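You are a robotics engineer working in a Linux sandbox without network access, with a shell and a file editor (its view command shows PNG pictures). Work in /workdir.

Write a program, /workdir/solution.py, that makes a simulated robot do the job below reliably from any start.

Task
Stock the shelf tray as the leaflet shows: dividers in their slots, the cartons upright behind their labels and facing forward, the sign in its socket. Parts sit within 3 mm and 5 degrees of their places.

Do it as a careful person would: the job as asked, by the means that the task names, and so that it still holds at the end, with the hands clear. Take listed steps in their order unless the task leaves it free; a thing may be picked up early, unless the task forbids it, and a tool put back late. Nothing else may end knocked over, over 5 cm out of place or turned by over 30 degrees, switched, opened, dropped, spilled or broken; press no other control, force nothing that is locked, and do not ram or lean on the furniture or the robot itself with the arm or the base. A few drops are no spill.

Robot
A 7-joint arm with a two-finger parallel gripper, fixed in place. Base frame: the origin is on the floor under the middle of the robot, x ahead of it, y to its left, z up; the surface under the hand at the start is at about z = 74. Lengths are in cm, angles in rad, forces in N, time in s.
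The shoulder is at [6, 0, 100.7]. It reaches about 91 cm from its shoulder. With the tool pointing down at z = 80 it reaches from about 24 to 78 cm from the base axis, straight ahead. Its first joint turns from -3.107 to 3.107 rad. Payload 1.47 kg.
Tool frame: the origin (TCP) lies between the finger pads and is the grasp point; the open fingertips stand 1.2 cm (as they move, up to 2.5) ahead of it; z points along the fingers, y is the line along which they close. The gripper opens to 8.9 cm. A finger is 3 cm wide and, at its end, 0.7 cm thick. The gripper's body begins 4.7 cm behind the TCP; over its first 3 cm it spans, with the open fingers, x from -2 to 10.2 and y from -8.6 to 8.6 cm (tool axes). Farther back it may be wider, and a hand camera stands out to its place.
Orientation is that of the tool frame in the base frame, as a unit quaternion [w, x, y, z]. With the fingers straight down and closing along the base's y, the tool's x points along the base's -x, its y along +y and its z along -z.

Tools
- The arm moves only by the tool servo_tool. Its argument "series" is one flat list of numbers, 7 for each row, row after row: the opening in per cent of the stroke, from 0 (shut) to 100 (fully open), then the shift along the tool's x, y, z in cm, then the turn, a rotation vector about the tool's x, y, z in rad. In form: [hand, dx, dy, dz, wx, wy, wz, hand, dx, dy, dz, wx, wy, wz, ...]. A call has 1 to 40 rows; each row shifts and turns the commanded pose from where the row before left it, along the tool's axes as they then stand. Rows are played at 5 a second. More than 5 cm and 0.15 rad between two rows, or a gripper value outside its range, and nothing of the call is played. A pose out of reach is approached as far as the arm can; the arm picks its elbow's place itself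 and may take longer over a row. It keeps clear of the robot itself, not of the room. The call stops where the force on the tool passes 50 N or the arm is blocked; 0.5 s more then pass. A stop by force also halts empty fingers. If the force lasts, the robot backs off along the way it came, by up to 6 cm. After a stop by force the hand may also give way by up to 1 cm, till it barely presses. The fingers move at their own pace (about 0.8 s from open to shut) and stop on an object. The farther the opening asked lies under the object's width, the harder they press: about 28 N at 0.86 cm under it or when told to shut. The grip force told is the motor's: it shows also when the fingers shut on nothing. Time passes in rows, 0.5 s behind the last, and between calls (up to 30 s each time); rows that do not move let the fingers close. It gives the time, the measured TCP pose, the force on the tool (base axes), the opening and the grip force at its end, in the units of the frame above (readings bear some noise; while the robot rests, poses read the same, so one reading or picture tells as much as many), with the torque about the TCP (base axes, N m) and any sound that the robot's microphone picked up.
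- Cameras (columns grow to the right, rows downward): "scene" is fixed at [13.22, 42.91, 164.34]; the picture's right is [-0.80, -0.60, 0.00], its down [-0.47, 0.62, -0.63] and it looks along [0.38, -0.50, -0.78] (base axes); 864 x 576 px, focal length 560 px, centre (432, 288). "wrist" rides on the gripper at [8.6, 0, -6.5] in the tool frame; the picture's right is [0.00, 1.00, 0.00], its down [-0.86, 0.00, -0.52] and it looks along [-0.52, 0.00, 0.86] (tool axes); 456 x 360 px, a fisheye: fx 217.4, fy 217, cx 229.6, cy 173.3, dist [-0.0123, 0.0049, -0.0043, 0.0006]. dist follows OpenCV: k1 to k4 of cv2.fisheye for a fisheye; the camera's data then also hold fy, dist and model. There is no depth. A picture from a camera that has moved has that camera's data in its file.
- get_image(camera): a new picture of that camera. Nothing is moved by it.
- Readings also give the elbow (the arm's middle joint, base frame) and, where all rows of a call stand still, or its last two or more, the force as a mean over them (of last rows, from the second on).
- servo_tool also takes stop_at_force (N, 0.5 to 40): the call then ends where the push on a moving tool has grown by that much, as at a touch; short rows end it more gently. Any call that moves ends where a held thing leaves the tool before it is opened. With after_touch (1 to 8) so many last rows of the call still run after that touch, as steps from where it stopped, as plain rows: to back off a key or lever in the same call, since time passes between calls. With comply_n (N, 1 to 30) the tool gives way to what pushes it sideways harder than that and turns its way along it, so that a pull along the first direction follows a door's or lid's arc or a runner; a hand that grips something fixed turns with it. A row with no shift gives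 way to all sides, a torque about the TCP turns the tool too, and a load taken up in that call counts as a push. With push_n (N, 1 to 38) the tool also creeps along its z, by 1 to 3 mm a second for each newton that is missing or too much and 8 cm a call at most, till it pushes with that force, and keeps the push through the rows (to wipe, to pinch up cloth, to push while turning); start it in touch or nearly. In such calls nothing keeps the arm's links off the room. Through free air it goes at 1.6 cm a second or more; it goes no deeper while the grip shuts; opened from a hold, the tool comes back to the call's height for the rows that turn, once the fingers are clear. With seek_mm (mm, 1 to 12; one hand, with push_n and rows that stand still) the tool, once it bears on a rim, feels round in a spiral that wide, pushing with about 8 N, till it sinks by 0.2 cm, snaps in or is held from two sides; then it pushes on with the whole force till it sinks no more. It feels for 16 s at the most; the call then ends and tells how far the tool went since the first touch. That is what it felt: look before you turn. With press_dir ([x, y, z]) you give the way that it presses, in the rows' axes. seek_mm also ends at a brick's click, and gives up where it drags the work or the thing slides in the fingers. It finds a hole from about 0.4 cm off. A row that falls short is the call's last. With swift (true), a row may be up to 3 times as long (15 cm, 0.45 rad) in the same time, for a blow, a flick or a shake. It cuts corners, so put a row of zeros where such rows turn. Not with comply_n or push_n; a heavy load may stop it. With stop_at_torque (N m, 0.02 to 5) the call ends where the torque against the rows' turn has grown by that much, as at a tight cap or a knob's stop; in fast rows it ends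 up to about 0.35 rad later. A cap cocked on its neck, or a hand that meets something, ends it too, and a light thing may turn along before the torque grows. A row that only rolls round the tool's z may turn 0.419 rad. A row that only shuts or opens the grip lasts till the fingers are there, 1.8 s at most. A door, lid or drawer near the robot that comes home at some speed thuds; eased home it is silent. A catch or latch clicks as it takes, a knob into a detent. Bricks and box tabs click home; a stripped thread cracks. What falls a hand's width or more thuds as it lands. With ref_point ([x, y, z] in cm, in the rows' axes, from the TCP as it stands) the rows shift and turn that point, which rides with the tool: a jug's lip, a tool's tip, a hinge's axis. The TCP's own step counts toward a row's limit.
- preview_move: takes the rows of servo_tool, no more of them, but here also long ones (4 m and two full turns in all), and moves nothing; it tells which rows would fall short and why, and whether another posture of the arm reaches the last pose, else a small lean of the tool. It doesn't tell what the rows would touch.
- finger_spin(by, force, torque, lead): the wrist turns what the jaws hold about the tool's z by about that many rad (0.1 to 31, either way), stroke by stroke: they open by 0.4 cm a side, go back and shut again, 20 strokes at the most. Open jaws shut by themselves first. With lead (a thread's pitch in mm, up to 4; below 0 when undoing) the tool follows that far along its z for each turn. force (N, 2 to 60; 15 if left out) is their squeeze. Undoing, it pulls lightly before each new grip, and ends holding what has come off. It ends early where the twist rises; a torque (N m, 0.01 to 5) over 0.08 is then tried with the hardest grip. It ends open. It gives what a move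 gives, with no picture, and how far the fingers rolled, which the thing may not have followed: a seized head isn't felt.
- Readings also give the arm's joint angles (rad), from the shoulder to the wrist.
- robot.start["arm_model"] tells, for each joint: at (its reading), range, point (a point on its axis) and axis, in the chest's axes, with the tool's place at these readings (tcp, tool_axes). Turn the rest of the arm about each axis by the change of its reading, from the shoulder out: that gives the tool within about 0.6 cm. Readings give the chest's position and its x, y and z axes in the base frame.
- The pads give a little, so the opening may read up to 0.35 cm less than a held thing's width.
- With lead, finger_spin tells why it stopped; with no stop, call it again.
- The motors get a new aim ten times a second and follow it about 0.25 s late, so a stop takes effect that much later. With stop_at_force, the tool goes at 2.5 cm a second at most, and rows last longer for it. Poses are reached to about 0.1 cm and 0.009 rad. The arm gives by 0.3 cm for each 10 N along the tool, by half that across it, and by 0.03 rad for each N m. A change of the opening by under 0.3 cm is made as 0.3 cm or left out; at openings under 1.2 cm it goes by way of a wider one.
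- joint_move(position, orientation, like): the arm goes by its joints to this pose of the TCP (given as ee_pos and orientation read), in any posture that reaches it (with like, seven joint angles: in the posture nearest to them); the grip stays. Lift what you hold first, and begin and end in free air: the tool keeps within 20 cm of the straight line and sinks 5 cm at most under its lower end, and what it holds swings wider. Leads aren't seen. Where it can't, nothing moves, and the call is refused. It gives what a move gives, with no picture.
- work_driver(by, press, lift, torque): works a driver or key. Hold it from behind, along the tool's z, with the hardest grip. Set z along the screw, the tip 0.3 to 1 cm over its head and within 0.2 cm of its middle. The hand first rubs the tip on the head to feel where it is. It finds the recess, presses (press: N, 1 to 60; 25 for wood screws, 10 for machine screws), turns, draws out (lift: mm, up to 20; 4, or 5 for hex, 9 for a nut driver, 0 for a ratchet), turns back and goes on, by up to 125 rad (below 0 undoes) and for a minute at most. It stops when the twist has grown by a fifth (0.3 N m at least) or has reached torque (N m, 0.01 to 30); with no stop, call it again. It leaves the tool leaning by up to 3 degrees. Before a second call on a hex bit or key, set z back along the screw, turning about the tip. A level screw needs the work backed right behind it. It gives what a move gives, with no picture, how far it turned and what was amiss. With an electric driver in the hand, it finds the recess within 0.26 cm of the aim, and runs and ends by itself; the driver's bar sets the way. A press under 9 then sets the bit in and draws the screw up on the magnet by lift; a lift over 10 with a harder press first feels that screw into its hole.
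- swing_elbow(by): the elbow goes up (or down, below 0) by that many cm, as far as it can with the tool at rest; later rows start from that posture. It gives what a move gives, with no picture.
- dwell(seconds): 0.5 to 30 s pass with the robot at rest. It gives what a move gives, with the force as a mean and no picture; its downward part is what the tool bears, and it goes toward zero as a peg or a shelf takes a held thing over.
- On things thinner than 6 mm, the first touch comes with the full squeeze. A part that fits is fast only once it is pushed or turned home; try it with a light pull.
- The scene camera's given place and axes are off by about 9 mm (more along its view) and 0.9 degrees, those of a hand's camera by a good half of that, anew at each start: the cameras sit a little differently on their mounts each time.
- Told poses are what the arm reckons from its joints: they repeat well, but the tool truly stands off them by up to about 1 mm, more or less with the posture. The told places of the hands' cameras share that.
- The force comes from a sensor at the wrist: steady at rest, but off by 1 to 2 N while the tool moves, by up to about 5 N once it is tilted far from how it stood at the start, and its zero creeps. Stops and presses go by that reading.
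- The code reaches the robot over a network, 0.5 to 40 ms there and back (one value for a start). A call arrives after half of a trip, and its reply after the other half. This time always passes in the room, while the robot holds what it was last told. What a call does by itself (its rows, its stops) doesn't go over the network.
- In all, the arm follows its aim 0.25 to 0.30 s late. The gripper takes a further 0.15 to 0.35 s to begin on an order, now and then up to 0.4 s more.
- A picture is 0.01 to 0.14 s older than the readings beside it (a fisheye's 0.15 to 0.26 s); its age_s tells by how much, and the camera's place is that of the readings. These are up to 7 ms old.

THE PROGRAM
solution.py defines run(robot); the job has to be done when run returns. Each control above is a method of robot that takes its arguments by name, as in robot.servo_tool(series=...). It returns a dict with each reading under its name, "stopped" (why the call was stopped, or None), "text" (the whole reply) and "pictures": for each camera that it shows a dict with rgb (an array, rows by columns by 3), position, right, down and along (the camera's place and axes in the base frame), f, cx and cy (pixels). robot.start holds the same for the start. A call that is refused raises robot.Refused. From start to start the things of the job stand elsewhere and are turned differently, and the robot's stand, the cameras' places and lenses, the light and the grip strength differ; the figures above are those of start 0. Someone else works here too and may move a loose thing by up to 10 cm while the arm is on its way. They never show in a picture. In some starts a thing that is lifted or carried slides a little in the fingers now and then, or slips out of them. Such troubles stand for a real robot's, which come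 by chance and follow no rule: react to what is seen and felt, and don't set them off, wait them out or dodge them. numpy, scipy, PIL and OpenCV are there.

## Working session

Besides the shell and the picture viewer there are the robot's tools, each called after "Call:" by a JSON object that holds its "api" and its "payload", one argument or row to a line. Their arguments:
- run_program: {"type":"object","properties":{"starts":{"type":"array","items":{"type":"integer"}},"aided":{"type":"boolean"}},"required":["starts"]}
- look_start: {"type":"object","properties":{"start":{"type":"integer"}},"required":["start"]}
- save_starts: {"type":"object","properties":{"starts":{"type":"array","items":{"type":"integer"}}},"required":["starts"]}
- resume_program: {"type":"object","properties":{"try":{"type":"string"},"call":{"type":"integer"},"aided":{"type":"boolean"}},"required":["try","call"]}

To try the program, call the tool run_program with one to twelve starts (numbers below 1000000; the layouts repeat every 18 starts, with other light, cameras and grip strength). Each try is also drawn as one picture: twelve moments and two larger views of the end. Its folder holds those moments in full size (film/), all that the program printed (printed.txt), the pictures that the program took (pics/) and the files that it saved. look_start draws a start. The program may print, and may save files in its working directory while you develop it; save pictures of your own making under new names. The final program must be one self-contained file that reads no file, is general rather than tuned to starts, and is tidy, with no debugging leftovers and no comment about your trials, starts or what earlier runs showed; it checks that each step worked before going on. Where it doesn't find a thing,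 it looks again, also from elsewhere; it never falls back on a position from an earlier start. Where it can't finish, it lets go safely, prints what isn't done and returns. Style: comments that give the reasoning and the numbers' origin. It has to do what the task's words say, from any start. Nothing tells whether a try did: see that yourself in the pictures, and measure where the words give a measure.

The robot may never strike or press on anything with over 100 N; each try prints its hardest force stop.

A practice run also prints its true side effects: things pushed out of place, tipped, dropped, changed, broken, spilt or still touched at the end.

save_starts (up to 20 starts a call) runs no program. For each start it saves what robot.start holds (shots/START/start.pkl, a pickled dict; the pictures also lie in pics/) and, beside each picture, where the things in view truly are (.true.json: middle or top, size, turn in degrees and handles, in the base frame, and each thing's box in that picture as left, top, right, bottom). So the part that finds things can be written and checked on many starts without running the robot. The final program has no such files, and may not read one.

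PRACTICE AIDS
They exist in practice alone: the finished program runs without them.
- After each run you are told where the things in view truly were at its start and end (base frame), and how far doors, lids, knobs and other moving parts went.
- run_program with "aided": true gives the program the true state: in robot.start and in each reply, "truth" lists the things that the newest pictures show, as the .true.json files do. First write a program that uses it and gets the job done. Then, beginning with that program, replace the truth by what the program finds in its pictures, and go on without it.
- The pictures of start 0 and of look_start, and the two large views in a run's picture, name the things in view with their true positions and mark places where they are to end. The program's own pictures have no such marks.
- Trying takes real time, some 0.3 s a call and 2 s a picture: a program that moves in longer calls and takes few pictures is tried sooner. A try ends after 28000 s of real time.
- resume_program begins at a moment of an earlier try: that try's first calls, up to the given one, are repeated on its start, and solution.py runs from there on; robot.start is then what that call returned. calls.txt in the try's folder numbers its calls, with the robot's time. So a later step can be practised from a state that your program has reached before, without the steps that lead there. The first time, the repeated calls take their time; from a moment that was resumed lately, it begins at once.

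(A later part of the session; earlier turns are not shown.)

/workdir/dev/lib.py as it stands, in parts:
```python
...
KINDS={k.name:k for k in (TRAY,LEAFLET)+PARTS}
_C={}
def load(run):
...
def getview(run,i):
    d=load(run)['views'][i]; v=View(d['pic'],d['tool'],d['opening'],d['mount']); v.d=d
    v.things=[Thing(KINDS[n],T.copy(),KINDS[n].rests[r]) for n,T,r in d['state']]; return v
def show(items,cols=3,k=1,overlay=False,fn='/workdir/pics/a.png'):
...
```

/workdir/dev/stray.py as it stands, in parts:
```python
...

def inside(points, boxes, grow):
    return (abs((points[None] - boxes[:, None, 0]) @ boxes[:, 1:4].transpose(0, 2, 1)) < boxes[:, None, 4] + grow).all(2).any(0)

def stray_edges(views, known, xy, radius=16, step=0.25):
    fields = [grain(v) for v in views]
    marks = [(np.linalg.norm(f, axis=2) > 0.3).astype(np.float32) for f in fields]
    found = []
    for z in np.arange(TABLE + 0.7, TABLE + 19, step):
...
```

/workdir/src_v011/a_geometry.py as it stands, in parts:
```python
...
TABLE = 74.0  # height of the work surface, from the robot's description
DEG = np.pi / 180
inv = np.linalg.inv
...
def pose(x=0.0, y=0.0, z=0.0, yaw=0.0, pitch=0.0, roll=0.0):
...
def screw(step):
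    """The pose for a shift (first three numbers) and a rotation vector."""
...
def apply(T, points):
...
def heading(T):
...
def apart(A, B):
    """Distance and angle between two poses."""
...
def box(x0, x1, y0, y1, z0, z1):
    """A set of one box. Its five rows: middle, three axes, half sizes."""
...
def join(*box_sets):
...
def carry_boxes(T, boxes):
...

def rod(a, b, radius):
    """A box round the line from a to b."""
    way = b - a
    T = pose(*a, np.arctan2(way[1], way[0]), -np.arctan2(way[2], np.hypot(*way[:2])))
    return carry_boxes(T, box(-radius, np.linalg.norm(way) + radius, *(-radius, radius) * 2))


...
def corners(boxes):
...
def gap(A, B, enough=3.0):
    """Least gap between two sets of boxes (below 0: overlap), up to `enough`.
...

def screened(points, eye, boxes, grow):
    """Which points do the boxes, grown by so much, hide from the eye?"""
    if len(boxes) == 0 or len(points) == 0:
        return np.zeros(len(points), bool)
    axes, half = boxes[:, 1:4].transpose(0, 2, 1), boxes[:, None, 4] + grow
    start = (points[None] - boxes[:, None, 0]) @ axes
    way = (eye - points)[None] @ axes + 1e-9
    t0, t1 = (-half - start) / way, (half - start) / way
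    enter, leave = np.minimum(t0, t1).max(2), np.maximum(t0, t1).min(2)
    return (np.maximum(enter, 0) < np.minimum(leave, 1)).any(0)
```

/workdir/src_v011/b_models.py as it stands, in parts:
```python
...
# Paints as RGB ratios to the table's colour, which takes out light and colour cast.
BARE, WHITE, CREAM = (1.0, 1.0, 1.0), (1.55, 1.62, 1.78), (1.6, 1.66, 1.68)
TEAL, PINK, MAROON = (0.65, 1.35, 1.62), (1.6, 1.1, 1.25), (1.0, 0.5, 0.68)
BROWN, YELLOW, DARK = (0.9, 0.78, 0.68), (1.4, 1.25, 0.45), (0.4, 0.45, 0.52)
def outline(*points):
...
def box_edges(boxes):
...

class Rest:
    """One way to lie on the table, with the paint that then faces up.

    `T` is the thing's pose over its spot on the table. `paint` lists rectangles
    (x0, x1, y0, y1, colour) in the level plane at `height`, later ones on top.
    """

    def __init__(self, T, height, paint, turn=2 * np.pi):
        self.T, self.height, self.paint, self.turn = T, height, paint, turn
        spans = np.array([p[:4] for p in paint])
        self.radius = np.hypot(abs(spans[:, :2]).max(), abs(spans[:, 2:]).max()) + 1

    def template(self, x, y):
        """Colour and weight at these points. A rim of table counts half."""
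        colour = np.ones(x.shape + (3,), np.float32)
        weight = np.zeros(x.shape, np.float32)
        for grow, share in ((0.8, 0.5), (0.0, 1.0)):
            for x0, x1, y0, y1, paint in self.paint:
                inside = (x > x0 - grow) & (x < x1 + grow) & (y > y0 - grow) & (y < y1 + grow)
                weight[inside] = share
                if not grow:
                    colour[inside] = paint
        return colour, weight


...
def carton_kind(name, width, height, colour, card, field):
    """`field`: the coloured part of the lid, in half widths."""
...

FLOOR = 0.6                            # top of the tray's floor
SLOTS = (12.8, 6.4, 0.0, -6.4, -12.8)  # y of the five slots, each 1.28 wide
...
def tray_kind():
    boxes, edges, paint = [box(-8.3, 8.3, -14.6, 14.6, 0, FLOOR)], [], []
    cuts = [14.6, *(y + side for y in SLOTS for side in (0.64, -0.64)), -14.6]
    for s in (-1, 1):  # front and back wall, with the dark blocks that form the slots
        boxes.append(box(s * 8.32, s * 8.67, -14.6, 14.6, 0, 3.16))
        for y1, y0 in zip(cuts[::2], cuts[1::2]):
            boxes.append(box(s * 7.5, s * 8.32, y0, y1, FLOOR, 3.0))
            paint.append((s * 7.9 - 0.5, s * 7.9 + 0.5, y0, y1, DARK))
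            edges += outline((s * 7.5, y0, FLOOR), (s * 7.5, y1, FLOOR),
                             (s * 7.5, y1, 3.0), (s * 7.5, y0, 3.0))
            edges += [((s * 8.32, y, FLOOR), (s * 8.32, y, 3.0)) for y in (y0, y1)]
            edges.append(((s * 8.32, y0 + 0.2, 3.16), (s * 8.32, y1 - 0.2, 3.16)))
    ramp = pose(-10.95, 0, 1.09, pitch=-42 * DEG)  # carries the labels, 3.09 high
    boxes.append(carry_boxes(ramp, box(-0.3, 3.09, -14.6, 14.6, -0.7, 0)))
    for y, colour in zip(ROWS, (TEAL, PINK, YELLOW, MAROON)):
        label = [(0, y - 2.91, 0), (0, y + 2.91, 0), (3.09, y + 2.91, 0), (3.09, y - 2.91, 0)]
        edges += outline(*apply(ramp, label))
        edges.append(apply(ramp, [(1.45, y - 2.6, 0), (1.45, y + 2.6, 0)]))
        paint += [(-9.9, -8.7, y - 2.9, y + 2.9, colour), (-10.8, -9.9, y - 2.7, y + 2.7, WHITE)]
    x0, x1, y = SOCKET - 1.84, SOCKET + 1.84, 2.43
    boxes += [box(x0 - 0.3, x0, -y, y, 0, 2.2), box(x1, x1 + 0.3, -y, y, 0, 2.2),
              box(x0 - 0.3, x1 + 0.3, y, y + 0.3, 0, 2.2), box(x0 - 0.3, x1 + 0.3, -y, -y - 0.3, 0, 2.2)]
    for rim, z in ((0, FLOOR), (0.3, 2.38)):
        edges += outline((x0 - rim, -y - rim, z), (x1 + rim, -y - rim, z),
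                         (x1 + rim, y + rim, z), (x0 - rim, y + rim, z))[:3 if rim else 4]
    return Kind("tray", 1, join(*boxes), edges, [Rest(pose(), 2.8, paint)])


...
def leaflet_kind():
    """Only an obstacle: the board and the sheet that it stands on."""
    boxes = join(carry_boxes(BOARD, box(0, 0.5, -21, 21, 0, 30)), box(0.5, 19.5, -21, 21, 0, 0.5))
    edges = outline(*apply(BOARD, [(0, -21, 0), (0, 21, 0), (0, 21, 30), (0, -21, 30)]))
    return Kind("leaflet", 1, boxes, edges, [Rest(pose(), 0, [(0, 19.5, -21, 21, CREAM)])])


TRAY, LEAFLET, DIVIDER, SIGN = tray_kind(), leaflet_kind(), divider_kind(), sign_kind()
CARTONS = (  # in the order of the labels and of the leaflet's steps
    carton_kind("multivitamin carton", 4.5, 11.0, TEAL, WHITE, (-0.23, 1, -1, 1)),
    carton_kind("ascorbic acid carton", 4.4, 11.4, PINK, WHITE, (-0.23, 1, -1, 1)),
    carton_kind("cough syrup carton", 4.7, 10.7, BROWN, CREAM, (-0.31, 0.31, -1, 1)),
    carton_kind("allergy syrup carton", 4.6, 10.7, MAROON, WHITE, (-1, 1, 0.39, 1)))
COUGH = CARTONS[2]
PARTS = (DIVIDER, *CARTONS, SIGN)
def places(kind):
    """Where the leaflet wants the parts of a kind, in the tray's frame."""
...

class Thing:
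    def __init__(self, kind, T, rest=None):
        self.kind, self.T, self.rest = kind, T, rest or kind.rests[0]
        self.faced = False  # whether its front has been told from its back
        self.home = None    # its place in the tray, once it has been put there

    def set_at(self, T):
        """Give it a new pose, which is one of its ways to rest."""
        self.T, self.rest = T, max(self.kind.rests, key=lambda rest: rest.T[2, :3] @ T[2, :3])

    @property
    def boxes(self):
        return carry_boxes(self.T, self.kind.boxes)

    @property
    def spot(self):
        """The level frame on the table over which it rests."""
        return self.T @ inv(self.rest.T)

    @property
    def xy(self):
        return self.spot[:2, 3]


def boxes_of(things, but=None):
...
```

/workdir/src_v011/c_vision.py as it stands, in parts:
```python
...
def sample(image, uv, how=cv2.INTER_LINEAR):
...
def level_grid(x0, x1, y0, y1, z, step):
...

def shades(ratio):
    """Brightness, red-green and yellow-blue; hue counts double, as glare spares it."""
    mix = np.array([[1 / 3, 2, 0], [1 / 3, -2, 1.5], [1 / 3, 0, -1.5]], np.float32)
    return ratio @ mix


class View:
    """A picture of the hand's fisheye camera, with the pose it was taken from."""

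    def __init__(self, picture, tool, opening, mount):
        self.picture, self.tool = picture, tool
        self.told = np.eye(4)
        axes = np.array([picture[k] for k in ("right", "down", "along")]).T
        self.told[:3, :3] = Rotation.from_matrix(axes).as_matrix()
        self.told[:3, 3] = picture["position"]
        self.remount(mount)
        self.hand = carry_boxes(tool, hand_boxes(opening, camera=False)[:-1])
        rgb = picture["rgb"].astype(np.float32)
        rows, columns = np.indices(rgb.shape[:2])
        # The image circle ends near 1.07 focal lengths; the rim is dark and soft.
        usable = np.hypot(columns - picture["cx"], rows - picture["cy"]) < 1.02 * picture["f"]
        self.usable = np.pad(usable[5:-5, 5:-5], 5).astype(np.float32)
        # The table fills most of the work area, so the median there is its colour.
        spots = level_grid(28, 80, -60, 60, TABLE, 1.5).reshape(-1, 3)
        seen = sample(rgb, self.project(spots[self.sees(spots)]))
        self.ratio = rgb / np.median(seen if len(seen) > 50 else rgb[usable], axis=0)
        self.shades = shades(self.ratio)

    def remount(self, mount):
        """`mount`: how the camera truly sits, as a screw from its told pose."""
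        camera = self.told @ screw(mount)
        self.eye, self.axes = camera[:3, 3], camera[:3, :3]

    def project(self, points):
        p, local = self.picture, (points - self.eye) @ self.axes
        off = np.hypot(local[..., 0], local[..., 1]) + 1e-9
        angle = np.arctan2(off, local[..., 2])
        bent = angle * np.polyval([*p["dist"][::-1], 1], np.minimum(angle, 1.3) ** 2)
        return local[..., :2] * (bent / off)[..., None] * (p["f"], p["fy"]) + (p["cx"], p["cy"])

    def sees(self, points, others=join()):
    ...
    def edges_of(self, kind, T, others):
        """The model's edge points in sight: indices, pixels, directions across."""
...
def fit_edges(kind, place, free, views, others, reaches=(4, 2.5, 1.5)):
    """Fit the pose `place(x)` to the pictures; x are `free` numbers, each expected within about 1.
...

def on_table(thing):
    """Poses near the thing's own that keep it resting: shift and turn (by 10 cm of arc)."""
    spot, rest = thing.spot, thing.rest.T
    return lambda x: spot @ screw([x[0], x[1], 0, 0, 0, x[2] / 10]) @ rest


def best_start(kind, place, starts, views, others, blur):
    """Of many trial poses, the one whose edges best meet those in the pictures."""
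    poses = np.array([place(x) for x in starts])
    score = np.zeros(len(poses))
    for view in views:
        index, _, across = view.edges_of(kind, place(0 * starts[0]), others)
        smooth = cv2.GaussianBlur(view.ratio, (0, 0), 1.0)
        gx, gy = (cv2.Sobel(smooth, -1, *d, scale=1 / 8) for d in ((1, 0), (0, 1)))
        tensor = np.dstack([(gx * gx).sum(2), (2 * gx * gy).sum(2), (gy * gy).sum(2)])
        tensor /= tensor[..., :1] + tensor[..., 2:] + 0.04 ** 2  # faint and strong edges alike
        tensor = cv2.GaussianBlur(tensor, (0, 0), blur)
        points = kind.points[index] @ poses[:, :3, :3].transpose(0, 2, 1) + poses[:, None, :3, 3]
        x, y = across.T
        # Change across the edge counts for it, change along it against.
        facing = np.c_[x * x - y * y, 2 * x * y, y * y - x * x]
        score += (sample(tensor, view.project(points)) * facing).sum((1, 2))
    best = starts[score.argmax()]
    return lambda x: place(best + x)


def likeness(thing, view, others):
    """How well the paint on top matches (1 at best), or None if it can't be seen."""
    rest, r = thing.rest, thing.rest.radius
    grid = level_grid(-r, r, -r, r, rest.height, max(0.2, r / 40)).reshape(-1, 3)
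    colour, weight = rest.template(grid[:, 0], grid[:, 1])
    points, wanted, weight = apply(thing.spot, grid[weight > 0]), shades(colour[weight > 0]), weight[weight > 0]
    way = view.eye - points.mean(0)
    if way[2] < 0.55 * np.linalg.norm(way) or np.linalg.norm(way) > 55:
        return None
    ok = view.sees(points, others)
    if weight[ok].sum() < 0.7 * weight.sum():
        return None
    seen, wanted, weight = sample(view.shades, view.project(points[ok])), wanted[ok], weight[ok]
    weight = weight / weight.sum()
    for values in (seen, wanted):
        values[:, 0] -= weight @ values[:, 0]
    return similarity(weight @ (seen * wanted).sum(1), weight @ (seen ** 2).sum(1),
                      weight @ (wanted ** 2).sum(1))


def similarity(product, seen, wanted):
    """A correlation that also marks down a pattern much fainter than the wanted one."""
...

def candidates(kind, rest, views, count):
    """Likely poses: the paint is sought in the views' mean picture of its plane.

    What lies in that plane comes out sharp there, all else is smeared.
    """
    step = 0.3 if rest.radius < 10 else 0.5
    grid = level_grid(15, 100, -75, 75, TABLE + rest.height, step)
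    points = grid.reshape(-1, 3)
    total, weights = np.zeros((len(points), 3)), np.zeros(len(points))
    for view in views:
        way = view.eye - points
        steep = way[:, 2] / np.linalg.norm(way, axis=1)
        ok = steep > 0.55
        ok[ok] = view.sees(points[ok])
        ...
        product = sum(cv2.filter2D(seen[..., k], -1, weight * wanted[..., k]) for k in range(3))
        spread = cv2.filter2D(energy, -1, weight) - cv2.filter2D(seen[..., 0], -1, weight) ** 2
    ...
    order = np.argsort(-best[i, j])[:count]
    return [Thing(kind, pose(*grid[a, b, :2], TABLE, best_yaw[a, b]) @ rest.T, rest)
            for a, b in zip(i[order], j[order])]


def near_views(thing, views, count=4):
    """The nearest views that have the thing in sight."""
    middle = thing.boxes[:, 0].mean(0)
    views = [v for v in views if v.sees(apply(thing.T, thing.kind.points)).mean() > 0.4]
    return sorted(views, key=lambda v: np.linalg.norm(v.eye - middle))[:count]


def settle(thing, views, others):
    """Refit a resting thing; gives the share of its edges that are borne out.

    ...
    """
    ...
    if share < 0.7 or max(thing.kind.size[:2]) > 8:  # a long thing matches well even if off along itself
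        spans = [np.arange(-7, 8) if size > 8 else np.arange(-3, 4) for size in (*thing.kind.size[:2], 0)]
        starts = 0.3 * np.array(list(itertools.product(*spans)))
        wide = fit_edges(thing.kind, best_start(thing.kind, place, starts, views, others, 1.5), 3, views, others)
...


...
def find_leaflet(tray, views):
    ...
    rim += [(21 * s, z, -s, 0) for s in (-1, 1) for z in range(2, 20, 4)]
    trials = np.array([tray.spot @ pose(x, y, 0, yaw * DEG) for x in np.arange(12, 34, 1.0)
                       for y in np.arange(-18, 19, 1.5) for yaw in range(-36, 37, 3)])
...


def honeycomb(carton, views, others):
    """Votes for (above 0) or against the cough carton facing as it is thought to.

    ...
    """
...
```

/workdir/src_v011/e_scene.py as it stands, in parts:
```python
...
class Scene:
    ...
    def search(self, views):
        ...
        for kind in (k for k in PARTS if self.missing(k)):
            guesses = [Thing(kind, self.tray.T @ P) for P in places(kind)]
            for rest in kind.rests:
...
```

```bash
cd /workdir && python - <<'E'
import re
s=open('src/b_models.py').read()
a=s.index('class Rest:'); b=s.index('FLOOR = 0.6 ')
new='''def shades(ratio):
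    """Brightness, red-green and yellow-blue; hue counts double, as glare spares it."""
    mix = np.array([[1 / 3, 2, 0], [1 / 3, -2, 1.5], [1 / 3, 0, -1.5]], np.float32)
    return ratio @ mix


def tints(ratio):
    """Hue against that of white card; it is the same in light and in shade."""
    tones, white = shades(ratio), shades(np.array(WHITE))
    return tones[..., 1:] / np.maximum(tones[..., :1], 0.1) - white[1:] / white[0]


class Paint:
    """What an upright thing shows from above; it looks the same again after `turn`.

    `patches` lists rectangles (x0, x1, y0, y1, colour) in the level plane at `height`.
    """

    def __init__(self, height, patches, turn=2 * np.pi):
        self.height, self.patches, self.turn = height, patches, turn
        spans = np.array([p[:4] for p in patches])
        self.radius = np.hypot(abs(spans[:, :2]).max(), abs(spans[:, 2:]).max()) + 1

    def template(self, x, y):
        """Colour and weight at these points. A rim of table counts half."""
        colour = np.ones(x.shape + (3,), np.float32)
        weight = np.zeros(x.shape, np.float32)
        for grow, share in ((0.8, 0.5), (0.0, 1.0)):
            for x0, x1, y0, y1, paint in self.patches:
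                within = (x > x0 - grow) & (x < x1 + grow) & (y > y0 - grow) & (y < y1 + grow)
                weight[within] = share
                if not grow:
                    colour[within] = paint
        return colour, weight


class Kind:
    """The model of one kind of thing.

    pinches: where to take it, as (frame between the pads, closing along its y;
        the thing's width there; a cost for how much worse than the best place it is).
    spines: its long edges, by which it is found when it has fallen over.
    stands: other ways than upright in which it may be set down to be taken anew.
    """

    def __init__(self, name, count, boxes, edges, paint=None, pinches=(), spines=(), stands=()):
        self.name, self.count, self.boxes, self.paint = name, count, boxes, paint
        self.pinches, self.spines, self.stands = pinches, np.array(spines, float), stands
        self.size = np.ptp(corners(boxes).reshape(-1, 3), axis=0)
        self.middle = pose(z=self.size[2] / 2)
        points, ways = [], []
        for a, b in np.array(edges, float):
            length = np.linalg.norm(b - a)
            n = int(np.clip(length / 0.4, 4, 24))
            margin = min(0.15, length / 4)  # corners are rounded off by blur
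            along = margin + (np.arange(n) + 0.5) / n * (length - 2 * margin)
            points += [a + (b - a) * s / length for s in along]
            ways += [(b - a) / length] * n
        self.points, self.ways = np.array(points), np.array(ways)


class Carton(Kind):
    """A square box with print on its faces.

    `lid` is the coloured part of the lid (x0, x1, y0, y1) in half widths. `front` lists
    the patches on the front: y0, y1 in half widths, z0, z1 in heights, and the colour.
    """

    def __init__(self, name, width, height, card, colour, lid, front):
        w = width / 2
        boxes = box(-w, w, -w, w, 0, height)
        x0, x1, y0, y1 = w * np.array(lid)
        field = outline((x0, y0, height), (x0, y1, height), (x1, y1, height), (x1, y0, height))
        borders = [(a, b) for a, b in field if abs(np.add(a, b)[:2]).max() < 1.9 * w]
        pinches = [(pose(z=height - depth, yaw=yaw), width, cost) for yaw in (0, np.pi / 2)
                   for depth, cost in ((1.7, 0), (1.0, 1.0), (0.1, 2.5), (4.0, 3.0))]
        super().__init__(name, 3, boxes, box_edges(boxes) + borders,
                         Paint(height, [(-w, w, -w, w, card), (x0, x1, y0, y1, colour)]), pinches,
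                         [((w, w, 0), (w, w, height)), ((w, -w, 0), (w, w, 0))])
        across, up = np.linspace(-0.8, 0.8, 8) * w, np.linspace(0.33, height - 0.33, 20)
        faces = [(pose(yaw=k * np.pi / 2), [(-w, y, z) for y in across for z in up], (-1, 0, 0)) for k in range(4)]
        faces += [(pose(z=z), [(x, y, 0) for x in across for y in across], (0, 0, s)) for z, s in ((0, -1), (height, 1))]
        self.skin = np.concatenate([apply(T, points) for T, points, _ in faces])
        self.outward = np.concatenate([np.tile(T[:3, :3] @ way, (len(points), 1)) for T, points, way in faces])
        patches = [(box(-w, w, -w, w, height - 0.65, height - 0.1), colour),  # a band runs round the top
                   (box(x0, x1, y0, y1, height, height), colour)]
        patches += [(box(-w, -w, a * w, b * w, c * height, d * height), ink) for a, b, c, d, ink in front]
        inks = np.tile(card, (len(self.skin), 1))
        for patch, ink in patches:
            inks[inside(self.skin, patch, 0.01)] = ink
        self.tints = tints(inks)


def divider_kind():
    """A plate of 16.4 x 1.2 x 6 with 2 cm cut off both upper corners."""
    cut = box(-1.414, 1.414, -0.6, 0.6, -1.414, 1.414)
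    boxes = join(box(-8.2, 8.2, -0.6, 0.6, 0, 4), box(-6.2, 6.2, -0.6, 0.6, 0, 6),
                 *(carry_boxes(pose(x, 0, 4, pitch=np.pi / 4), cut) for x in (-6.2, 6.2)))
    shape = [(-8.2, 0), (8.2, 0), (8.2, 4), (6.2, 6), (-6.2, 6), (-8.2, 4)]
    edges = [((x, -0.6, z), (x, 0.6, z)) for x, z in shape]
    for y in (-0.6, 0.6):
        edges += outline(*((x, y, z) for x, z in shape))
    pinches = [(pose(x, 0, 6 - depth), 1.2, cost + 0.3 * abs(x))
               for depth, cost in ((1.7, 0), (1.0, 0.6), (0.4, 2.0)) for x in (0, -2, 2, -4, 4)]
    # Lying flat it can only be taken edge to edge, with the fingertips just off the table,
    # and from there it can only be stood on one end.
    pinches += [(pose(0, y, 3, roll=np.pi / 2), 6.0, abs(y)) for y in (-1.7, -1.4, -1.1, 1.1, 1.4, 1.7)]
    spines = [((-s * x, 0.6, z), (s * x, 0.6, z)) for x, z in ((8.2, 0), (6.2, 6)) for s in (-1, 1)]
    return Kind("divider", 5, boxes, edges, Paint(6, [(-7.2, 7.2, -0.6, 0.6, WHITE)], np.pi), pinches, spines,
                [pose(-2 * s, 0, 8.2, pitch=s * np.pi / 2) for s in (-1, 1)])


def sign_kind():
    """Foot, post and plate; it is printed alike on both sides."""
    boxes = join(box(-1.8, 1.8, -2.4, 2.4, 0, 2), box(-0.4, 0.4, -0.8, 0.8, 2, 12.1),
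                 box(-0.2, 0.2, -5, 5, 12.1, 16.5))
    pinches = [(pose(z=14.6, yaw=np.pi / 2), 0.4, 0), (pose(z=6.5, yaw=np.pi / 2), 0.8, 3)]
    pinches += [(pose(x, 0, 6.5), 1.6, 3 + abs(x)) for x in (-1.2, -0.6, 0, 0.6, 1.2)]  # for when it lies
    spines = [((0, -5, z), (0, 5, z)) for z in (12.1, 16.5)] + outline((0, 0, 2), (0, 0, 12.1))
    return Kind("sign", 1, boxes, box_edges(boxes), Paint(16.5, [(-0.25, 0.25, -5, 5, YELLOW)], np.pi),
                pinches, spines)


'''
s=s[:a]+new+s[b:]
s=s.replace('''Kind("tray", 1, join(*boxes), edges, [Rest(pose(), 2.8, paint)])''','''Kind("tray", 1, join(*boxes), edges, Paint(2.8, paint))''')
s=s.replace('''Kind("leaflet", 1, boxes, edges, [Rest(pose(), 0, [(0, 19.5, -21, 21, CREAM)])])''','''Kind("leaflet", 1, boxes, edges)''')
a=s.index('    carton_kind("multiv'); b=s.index('PARTS = ')
s=s[:a]+'''    Carton("multivitamin carton", 4.5, 11.0, WHITE, TEAL, (-0.23, 1, -1, 1),
           [(-1, 1, 0.64, 1, TEAL), (-1, 1, 0, 0.1, TEAL)]),
    Carton("ascorbic acid carton", 4.4, 11.4, WHITE, PINK, (-0.23, 1, -1, 1),
           [(-1, 1, 0.64, 1, PINK), (-1, 1, 0, 0.1, PINK)]),
    Carton("cough syrup carton", 4.7, 10.7, CREAM, BROWN, (-0.31, 0.31, -1, 1),
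           [(-1, 1, 0.89, 1, BROWN), (-1, 1, 0.41, 0.82, HONEY)]),
    Carton("allergy syrup carton", 4.6, 10.7, WHITE, MAROON, (-1, 1, 0.39, 1),
           [(0.39, 1, 0, 1, MAROON)]))
'''+s[b:]
s=s.replace('''BARE, WHITE, CREAM = (1.0, 1.0, 1.0), (1.55, 1.62, 1.78), (1.6, 1.66, 1.68)''','''WHITE, CREAM, HONEY = (1.55, 1.62, 1.78), (1.6, 1.66, 1.68), (1.5, 1.35, 0.8)''')
a=s.index('class Thing:')
s=s[:a]+'''class Thing:
    def __init__(self, kind, T):
        self.kind, self.T = kind, T
        self.faced = kind not in CARTONS  # whether its front has been told from its other sides
        self.home = None                  # its place in the tray, once it has been put there

    @property
    def boxes(self):
        return carry_boxes(self.T, self.kind.boxes)

    @property
    def xy(self):
        return (self.T @ self.kind.middle)[:2, 3]

    @property
    def upright(self):
        return self.T[2, 2] > np.cos(1 * DEG)


def boxes_of(things, *but):
    return join(*(t.boxes for t in things if t and t not in but))


'''
open('src/b_models.py','w').write(s)

s=open('src/a_geometry.py').read()
s=s.replace('''def screened(''','''def inside(points, boxes, grow):
    """Which points lie in one of the boxes, grown by so much?"""
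    local = (points[None] - boxes[:, None, 0]) @ boxes[:, 1:4].transpose(0, 2, 1)
    return (abs(local) < boxes[:, None, 4] + grow).all(2).any(0)


def screened(''')
s=s.replace('''def rod(a, b, radius):
    """A box round the line from a to b."""
    way = b - a
    T = pose(*a, np.arctan2(way[1], way[0]), -np.arctan2(way[2], np.hypot(*way[:2])))
    return carry_boxes(T, box(-radius, np.linalg.norm(way) + radius, *(-radius, radius) * 2))
''','''def line_frame(a, b):
    """The frame midway between two points whose x runs from the one to the other."""
    way = b - a
    return pose(*(a + b) / 2, np.arctan2(way[1], way[0]), -np.arctan2(way[2], np.hypot(*way[:2])))


def rod(a, b, radius):
    """A box round the line from a to b."""
    half = np.linalg.norm(b - a) / 2 + radius
    return carry_boxes(line_frame(a, b), box(-half, half, -radius, radius, -radius, radius))
''')
open('src/a_geometry.py','w').write(s)

s=open('src/c_vision.py').read()
a=s.index('def shades('); b=s.index('class View:')
s=s[:a]+s[b:]
a=s.index('def on_table('); b=s.index('def best_start(')
s=s[:a]+'''def on_table(thing):
    """Poses near the thing's own that keep it resting: shift and turn (by 10 cm of arc)."""
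    spot = pose(*thing.xy, yaw=heading(thing.T))
    rest = inv(spot) @ thing.T
    return lambda x: spot @ screw([x[0], x[1], 0, 0, 0, x[2] / 10]) @ rest


def anyhow(kind, T):
    """Poses near T, shifted and turned in any way about the thing's middle."""
    middle, back = T @ kind.middle, inv(kind.middle)
    return lambda x: middle @ screw(x * (1, 1, 1, 0.15, 0.15, 0.15)) @ back


'''+s[b:]
s=s.replace('''    rest, r = thing.rest, thing.rest.radius
    grid = level_grid(-r, r, -r, r, rest.height''','''    rest, r = thing.kind.paint, thing.kind.paint.radius
    grid = level_grid(-r, r, -r, r, rest.height''').replace('apply(thing.spot, grid[weight > 0])','apply(thing.T, grid[weight > 0])')
a=s.index('def candidates('); b=s.index('def near_views(')
c=s[a:b].replace('def candidates(kind, rest, views, count)','def candidates(kind, views, count)').replace('    step = 0.3 if','    paint = kind.paint\n    step = 0.3 if').replace('rest.','paint.')
c=c[:c.index('    return [Thing(kind')]+'''    return [Thing(kind, pose(*grid[a, b, :2], TABLE, best_yaw[a, b])) for a, b in zip(i[order], j[order])]


'''
s=s[:a]+c+s[b:]
s=s.replace('''    middle = thing.boxes[:, 0].mean(0)
''','''    middle = (thing.T @ thing.kind.middle)[:3, 3]
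''')
s=s.replace('tray.spot @','tray.T @')
s=s.replace('''        spans = [np.arange(-7, 8) if size > 8 else np.arange(-3, 4) for size in (*thing.kind.size[:2], 0)]
''','''        spans = [np.arange(-7, 8) if size > 8 or not thing.upright else np.arange(-3, 4)
                 for size in thing.kind.size[:2]] + [np.arange(-3, 4)]
''')
a=s.index('def honeycomb(')
s=s[:a]+'''def orient(carton, views, others):
    """Of the eight ways to fill its outline, turn a carton the one that its print bears out.

    Gives how well the print then agrees (1 at best), and by how much the next way loses.
    """
    kind, trials = carton.kind, []
    for yaw, roll in itertools.product(np.arange(4) * np.pi / 2, (0, np.pi)):
        T = carton.T @ kind.middle @ pose(yaw=yaw, roll=roll) @ inv(kind.middle)
        points, outward, sums = apply(T, kind.skin), kind.outward @ T[:3, :3].T, np.full(3, 1e-6)
        for view in views:
            way = view.eye - points
            frontal = (way * outward).sum(1) / np.linalg.norm(way, axis=1)
            ok = frontal > 0.2
            ok[ok] = view.sees(points[ok], others)
            seen, wanted = tints(sample(view.ratio, view.project(points[ok]))), kind.tints[ok]
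            sums += [frontal[ok] @ (a * b).sum(1) for a, b in ((seen, wanted), (seen, seen), (wanted, wanted))]
        # Glare pales the print, so a third of its full hue already speaks for it.
        trials.append((sums[0] - sums[2] / 3, similarity(*sums), T))
    (best, agreement, carton.T), (second, _, _) = sorted(trials, key=lambda trial: -trial[0])[:2]
    return agreement, best - second


'''
open('src/c_vision.py','w').write(s)

s=open('dev/lib.py').read()
s=s.replace("[Thing(KINDS[n],T.copy(),KINDS[n].rests[r]) for n,T,r in d['state']]","[Thing(KINDS[n],T.copy()) for n,T,r in d['state']]")
open('dev/lib.py','w').write(s)
E
cat > dev/t41.py <<'E'
# print match on first surveys: true kind vs others, facing margin
from lib import *
import lib
R={k.name[:4]:[] for k in CARTONS}
for run in sorted(x.split('/')[-1] for x in glob.glob('/workdir/runs/01[01]*')):
    d=load(run); ref=getview(run,22); th=getview(run,18).things
    views=[getview(run,i) for i in range(15)]
    for v in views: v.remount(ref.d['mount'])
    for t in th:
        if t.kind not in CARTONS: continue
        o=boxes_of(th,t); nv=near_views(t,views,6); row=[]
        c=Thing(t.kind,t.T); a,m=orient(c,nv,o); ok=apart(c.T,t.T)[1]<.1
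        wrong=max(orient(Thing(k,t.T@pose(z=t.kind.size[2]-k.size[2])),nv,o)[0] for k in CARTONS if k is not t.kind)
        R[t.kind.name[:4]].append((ok,a,m,wrong,a-wrong))
        if not ok: print(run,t.kind.name,t.T[:3,3],a,m)
    lib._C.clear()
for k,v in R.items():
    v=np.array(v,float); print(k,len(v),'ok',v[:,0].mean(),*[f'{n} {np.percentile(v[:,i],[0,10,50,100])}' for i,n in ((1,'agree'),(2,'margin'),(3,'wrong'),(4,'diff'))])
E
time python dev/t41.py
```

```text
011_start11 cough syrup carton [ 72.52 -36.39  74.  ] 0.8734295995384911 7.947592028786129
mult 36 ok 1.0 agree [0.85 0.9  0.93 0.97] margin [ 19.78  43.49  70.69 133.23] wrong [-0.05 -0.04  0.01  0.05] diff [0.81 0.89 0.94 0.98]
asco 36 ok 1.0 agree [0.78 0.86 0.95 0.98] margin [ 7.53 19.14 36.33 72.68] wrong [0.42 0.44 0.51 0.67] diff [0.15 0.26 0.39 0.52]
coug 36 ok 0.9722222222222222 agree [0.78 0.86 0.88 0.96] margin [ 1.22  6.55 15.19 42.89] wrong [0.01 0.02 0.03 0.09] diff [0.76 0.8  0.85 0.93]
alle 36 ok 1.0 agree [0.68 0.78 0.86 0.93] margin [ 38.74  55.8   85.52 121.52] wrong [0.36 0.41 0.53 0.69] diff [0.2  0.25 0.31 0.43]
real	0m53.759s
user	0m52.787s
sys	0m0.901s
```

```bash
cd /workdir && cat > dev/t42.py <<'E'
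# edge share of false candidates (divider, sign), and cartons share*print
from lib import *
import lib
R={}
for run in sorted(x.split('/')[-1] for x in glob.glob('/workdir/runs/01[01]*'))[int(sys.argv[1])::2]:
    d=load(run); ref=getview(run,22); th=getview(run,18).things
    views=[getview(run,i) for i in range(15)]
    for v in views: v.remount(ref.d['mount'])
    if run=='011_start11': print([(q['name'],q['centre'],q['yaw']) for v in d['views'][:12] for q in v['truth'] or [] if 'cough' in q['name'] and q['centre'][0]>70][:1],[heading(t.T)/DEG for t in th if t.kind is COUGH and t.xy[0]>70])
    base=boxes_of(th[:2])
    for K in PARTS:
        for c in candidates(K,views,K.count+3)+[Thing(K,th[0].T@P) for P in places(K)]:
            if gap(c.boxes,base)<-1: continue
            s=settle(c,views,base)
            if K in CARTONS: a=orient(c,near_views(c,views,6),base)[0]
            else: a=1
            true=any(t.kind is K and np.linalg.norm(t.xy-c.xy)<.6 for t in th)
            R.setdefault((K.name[:4],true),[]).append((s,a,s*a))
    lib._C.clear()
for k,v in sorted(R.items()):
    v=np.array(v); print(k,len(v),'share',np.percentile(v[:,0],[0,10,50,90,100]),'prod',np.percentile(v[:,2],[0,10,50,90,100]))
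E
(python dev/t42.py 0 > /tmp/a0 2>&1 &  python dev/t42.py 1 > /tmp/a1 2>&1; wait); cat /tmp/a0 /tmp/a1
```

```text
Traceback (most recent call last):
  File "/workdir/dev/t42.py", line 9, in <module>
    if run=='011_start11': print([(q['name'],q['centre'],q['yaw']) for v in d['views'][:12] for q in v['truth'] or [] if 'cough' in q['name'] and q['centre'][0]>70][:1],[heading(t.T)/DEG for t in th if t.kind is COUGH and t.xy[0]>70])
                                                                                                                                                                                                                    ^^^^^
NameError: name 'COUGH' is not defined
Traceback (most recent call last):
  File "/workdir/dev/t42.py", line 12, in <module>
    for c in candidates(K,views,K.count+3)+[Thing(K,th[0].T@P) for P in places(K)]:
                                                    ~~^^^
IndexError: list index out of range
```

```bash
cd /workdir && sed -i 's/t.kind is COUGH/t.kind is CARTONS[2]/; s/    views=\[getview(run,i) for i in range(15)\]/    if len(th)<20: continue\n&/' dev/t42.py && (OMP_NUM_THREADS=1 python dev/t42.py 0 > /tmp/a0 2>&1 &  OMP_NUM_THREADS=1 python dev/t42.py 1 > /tmp/a1 2>&1; wait); cat /tmp/a0 /tmp/a1
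```

```text
[('cough syrup carton', [72.6, -36.5, 79.3], -99.0)] [np.float64(171.46766547559676)]
('alle', False) 42 share [0.   0.1  0.28 0.5  0.6 ] prod [-0.   -0.    0.    0.28  0.31]
('alle', True) 21 share [0.64 0.77 0.85 0.87 0.89] prod [0.42 0.48 0.64 0.74 0.77]
('asco', False) 42 share [0.05 0.09 0.36 0.61 0.64] prod [-0.01 -0.    0.08  0.29  0.38]
('asco', True) 21 share [0.62 0.75 0.87 0.92 0.93] prod [0.49 0.6  0.74 0.89 0.9 ]
('coug', False) 42 share [0.06 0.1  0.2  0.26 0.38] prod [0.   0.05 0.11 0.18 0.21]
('coug', True) 21 share [0.72 0.74 0.82 0.88 0.89] prod [0.17 0.39 0.5  0.66 0.76]
('divi', False) 56 share [0.   0.19 0.25 0.38 0.92] prod [0.   0.19 0.25 0.38 0.92]
('divi', True) 35 share [0.25 0.49 0.85 0.91 0.94] prod [0.25 0.49 0.85 0.91 0.94]
('mult', False) 40 share [0.   0.07 0.15 0.29 0.33] prod [-0.01 -0.01  0.    0.08  0.27]
('mult', True) 23 share [0.45 0.64 0.87 0.94 0.95] prod [0.4  0.55 0.82 0.89 0.91]
('sign', False) 25 share [0.09 0.11 0.18 0.24 0.29] prod [0.09 0.11 0.18 0.24 0.29]
('sign', True) 7 share [0.71 0.72 0.81 0.87 0.88] prod [0.71 0.72 0.81 0.87 0.88]
('alle', False) 30 share [0.   0.08 0.25 0.52 0.62] prod [-0.   -0.    0.    0.28  0.37]
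('alle', True) 15 share [0.69 0.77 0.84 0.92 0.94] prod [0.46 0.52 0.66 0.79 0.85]
('asco', False) 30 share [0.07 0.1  0.35 0.62 0.67] prod [-0.01 -0.    0.04  0.29  0.35]
('asco', True) 15 share [0.68 0.74 0.89 0.94 0.94] prod [0.56 0.56 0.78 0.89 0.91]
('coug', False) 30 share [0.09 0.12 0.21 0.3  0.48] prod [0.03 0.05 0.1  0.19 0.21]
('coug', True) 15 share [0.77 0.79 0.86 0.92 0.94] prod [0.27 0.37 0.61 0.7  0.71]
('divi', False) 41 share [0.   0.16 0.26 0.36 0.95] prod [0.   0.16 0.26 0.36 0.95]
('divi', True) 24 share [0.26 0.47 0.87 0.9  0.94] prod [0.26 0.47 0.87 0.9  0.94]
('mult', False) 30 share [0.   0.09 0.16 0.32 0.48] prod [-0.04 -0.   -0.    0.11  0.35]
('mult', True) 15 share [0.8  0.81 0.89 0.94 0.94] prod [0.68 0.72 0.81 0.87 0.89]
('sign', False) 15 share [0.1  0.12 0.18 0.25 0.26] prod [0.1  0.12 0.18 0.25 0.26]
('sign', True) 5 share [0.78 0.8  0.84 0.87 0.87] prod [0.78 0.8  0.84 0.87 0.87]
```

```bash
cd /workdir && cat > dev/t43.py <<'E'
from lib import *
import lib
for run in sorted(x.split('/')[-1] for x in glob.glob('/workdir/runs/01[01]*'))[int(sys.argv[1])::2]:
    d=load(run); ref=getview(run,22); th=getview(run,18).things
    if len(th)<20: continue
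    views=[getview(run,i) for i in range(15)]
    for v in views: v.remount(ref.d['mount'])
    base=boxes_of(th[:2]); K=DIVIDER
    for c in candidates(K,views,K.count+3):
        if gap(c.boxes,base)<-1: continue
        x0=c.xy; s=settle(c,views,base); dd=min(np.linalg.norm(t.xy-c.xy) for t in th if t.kind is K)
        if (s>.5 and dd>.3) or (s<.6 and dd<1): print(run,x0,c.xy,round(heading(c.T)/DEG),f'{s:.2f} {dd:.2f}',[(t.xy,round(heading(t.T)/DEG)) for t in th if t.kind is K and np.linalg.norm(t.xy-c.xy)<4])
    # hover views: edge share of near loose things at their known pose
    S=[]
    for i in range(18,min(len(d['views']),60),2):
        v=getview(run,i)
        for t in v.things[2:]:
            if t.T[2,3]<74.1 and np.linalg.norm(t.xy-v.tool[:2,3])<15:
                o=boxes_of(v.things,t); n=len(v.edges_of(t.kind,t.T,o)[0])
                if n>40:
                    T,s=fit_edges(t.kind,on_table(t),3,[v],o); S.append((s,apart(T,t.T)[0],n))
    S=np.array(S); print(run,len(S),'share',np.sort(S[:,0])[:4],'shift',np.sort(S[:,1])[-3:])
    lib._C.clear()
E
(OMP_NUM_THREADS=1 python dev/t43.py 0 > /tmp/a0 2>&1 &  OMP_NUM_THREADS=1 python dev/t43.py 1 > /tmp/a1 2>&1; wait); cat /tmp/a0 /tmp/a1
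```

```text
010_start10 [35.4 29.1] [35.26 29.01] 13 0.90 7.83 []
010_start10 35 share [0.56 0.67 0.67 0.69] shift [0.11 0.12 0.13]
010_start6 [ 35.1 -18. ] [ 35.02 -18.09] -2 0.88 12.37 []
010_start6 11 share [0.15 0.81 0.82 0.84] shift [0.05 0.07 0.22]
010_start8 8 share [0.   0.08 0.67 0.69] shift [0.14 0.17 0.33]
011_start11 [ 41.7 -21.6] [ 41.42 -21.61] -11 0.92 8.69 []
011_start11 28 share [0.67 0.74 0.77 0.77] shift [0.13 0.13 0.14]
011_start13 36 share [0.17 0.58 0.6  0.75] shift [0.12 0.17 0.19]
011_start15 43 share [0.31 0.39 0.41 0.63] shift [0.16 0.16 0.17]
011_start17 [40.5 20.7] [40.79 20.66] -12 0.77 5.85 []
011_start17 24 share [0.56 0.61 0.63 0.63] shift [0.13 0.14 0.16]
010_start4 [40.5 20.1] [40.25 20.13] -4 0.90 7.67 []
010_start4 34 share [0.66 0.67 0.69 0.69] shift [0.14 0.14 0.16]
010_start7 [40.2 28.2] [40.38 28.16] 3 0.91 7.20 []
010_start7 29 share [0.63 0.72 0.73 0.74] shift [0.07 0.08 0.08]
010_start9 [44.7 30.9] [44.76 30.88] -3 0.95 7.09 []
010_start9 19 share [0.06 0.7  0.72 0.73] shift [0.07 0.11 1.26]
011_start12 27 share [0.67 0.72 0.74 0.75] shift [0.11 0.13 0.26]
011_start14 [ 36.3 -28.8] [ 36.37 -28.88] 8 0.92 5.06 []
011_start14 34 share [0.03 0.57 0.62 0.67] shift [0.13 0.17 0.24]
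```

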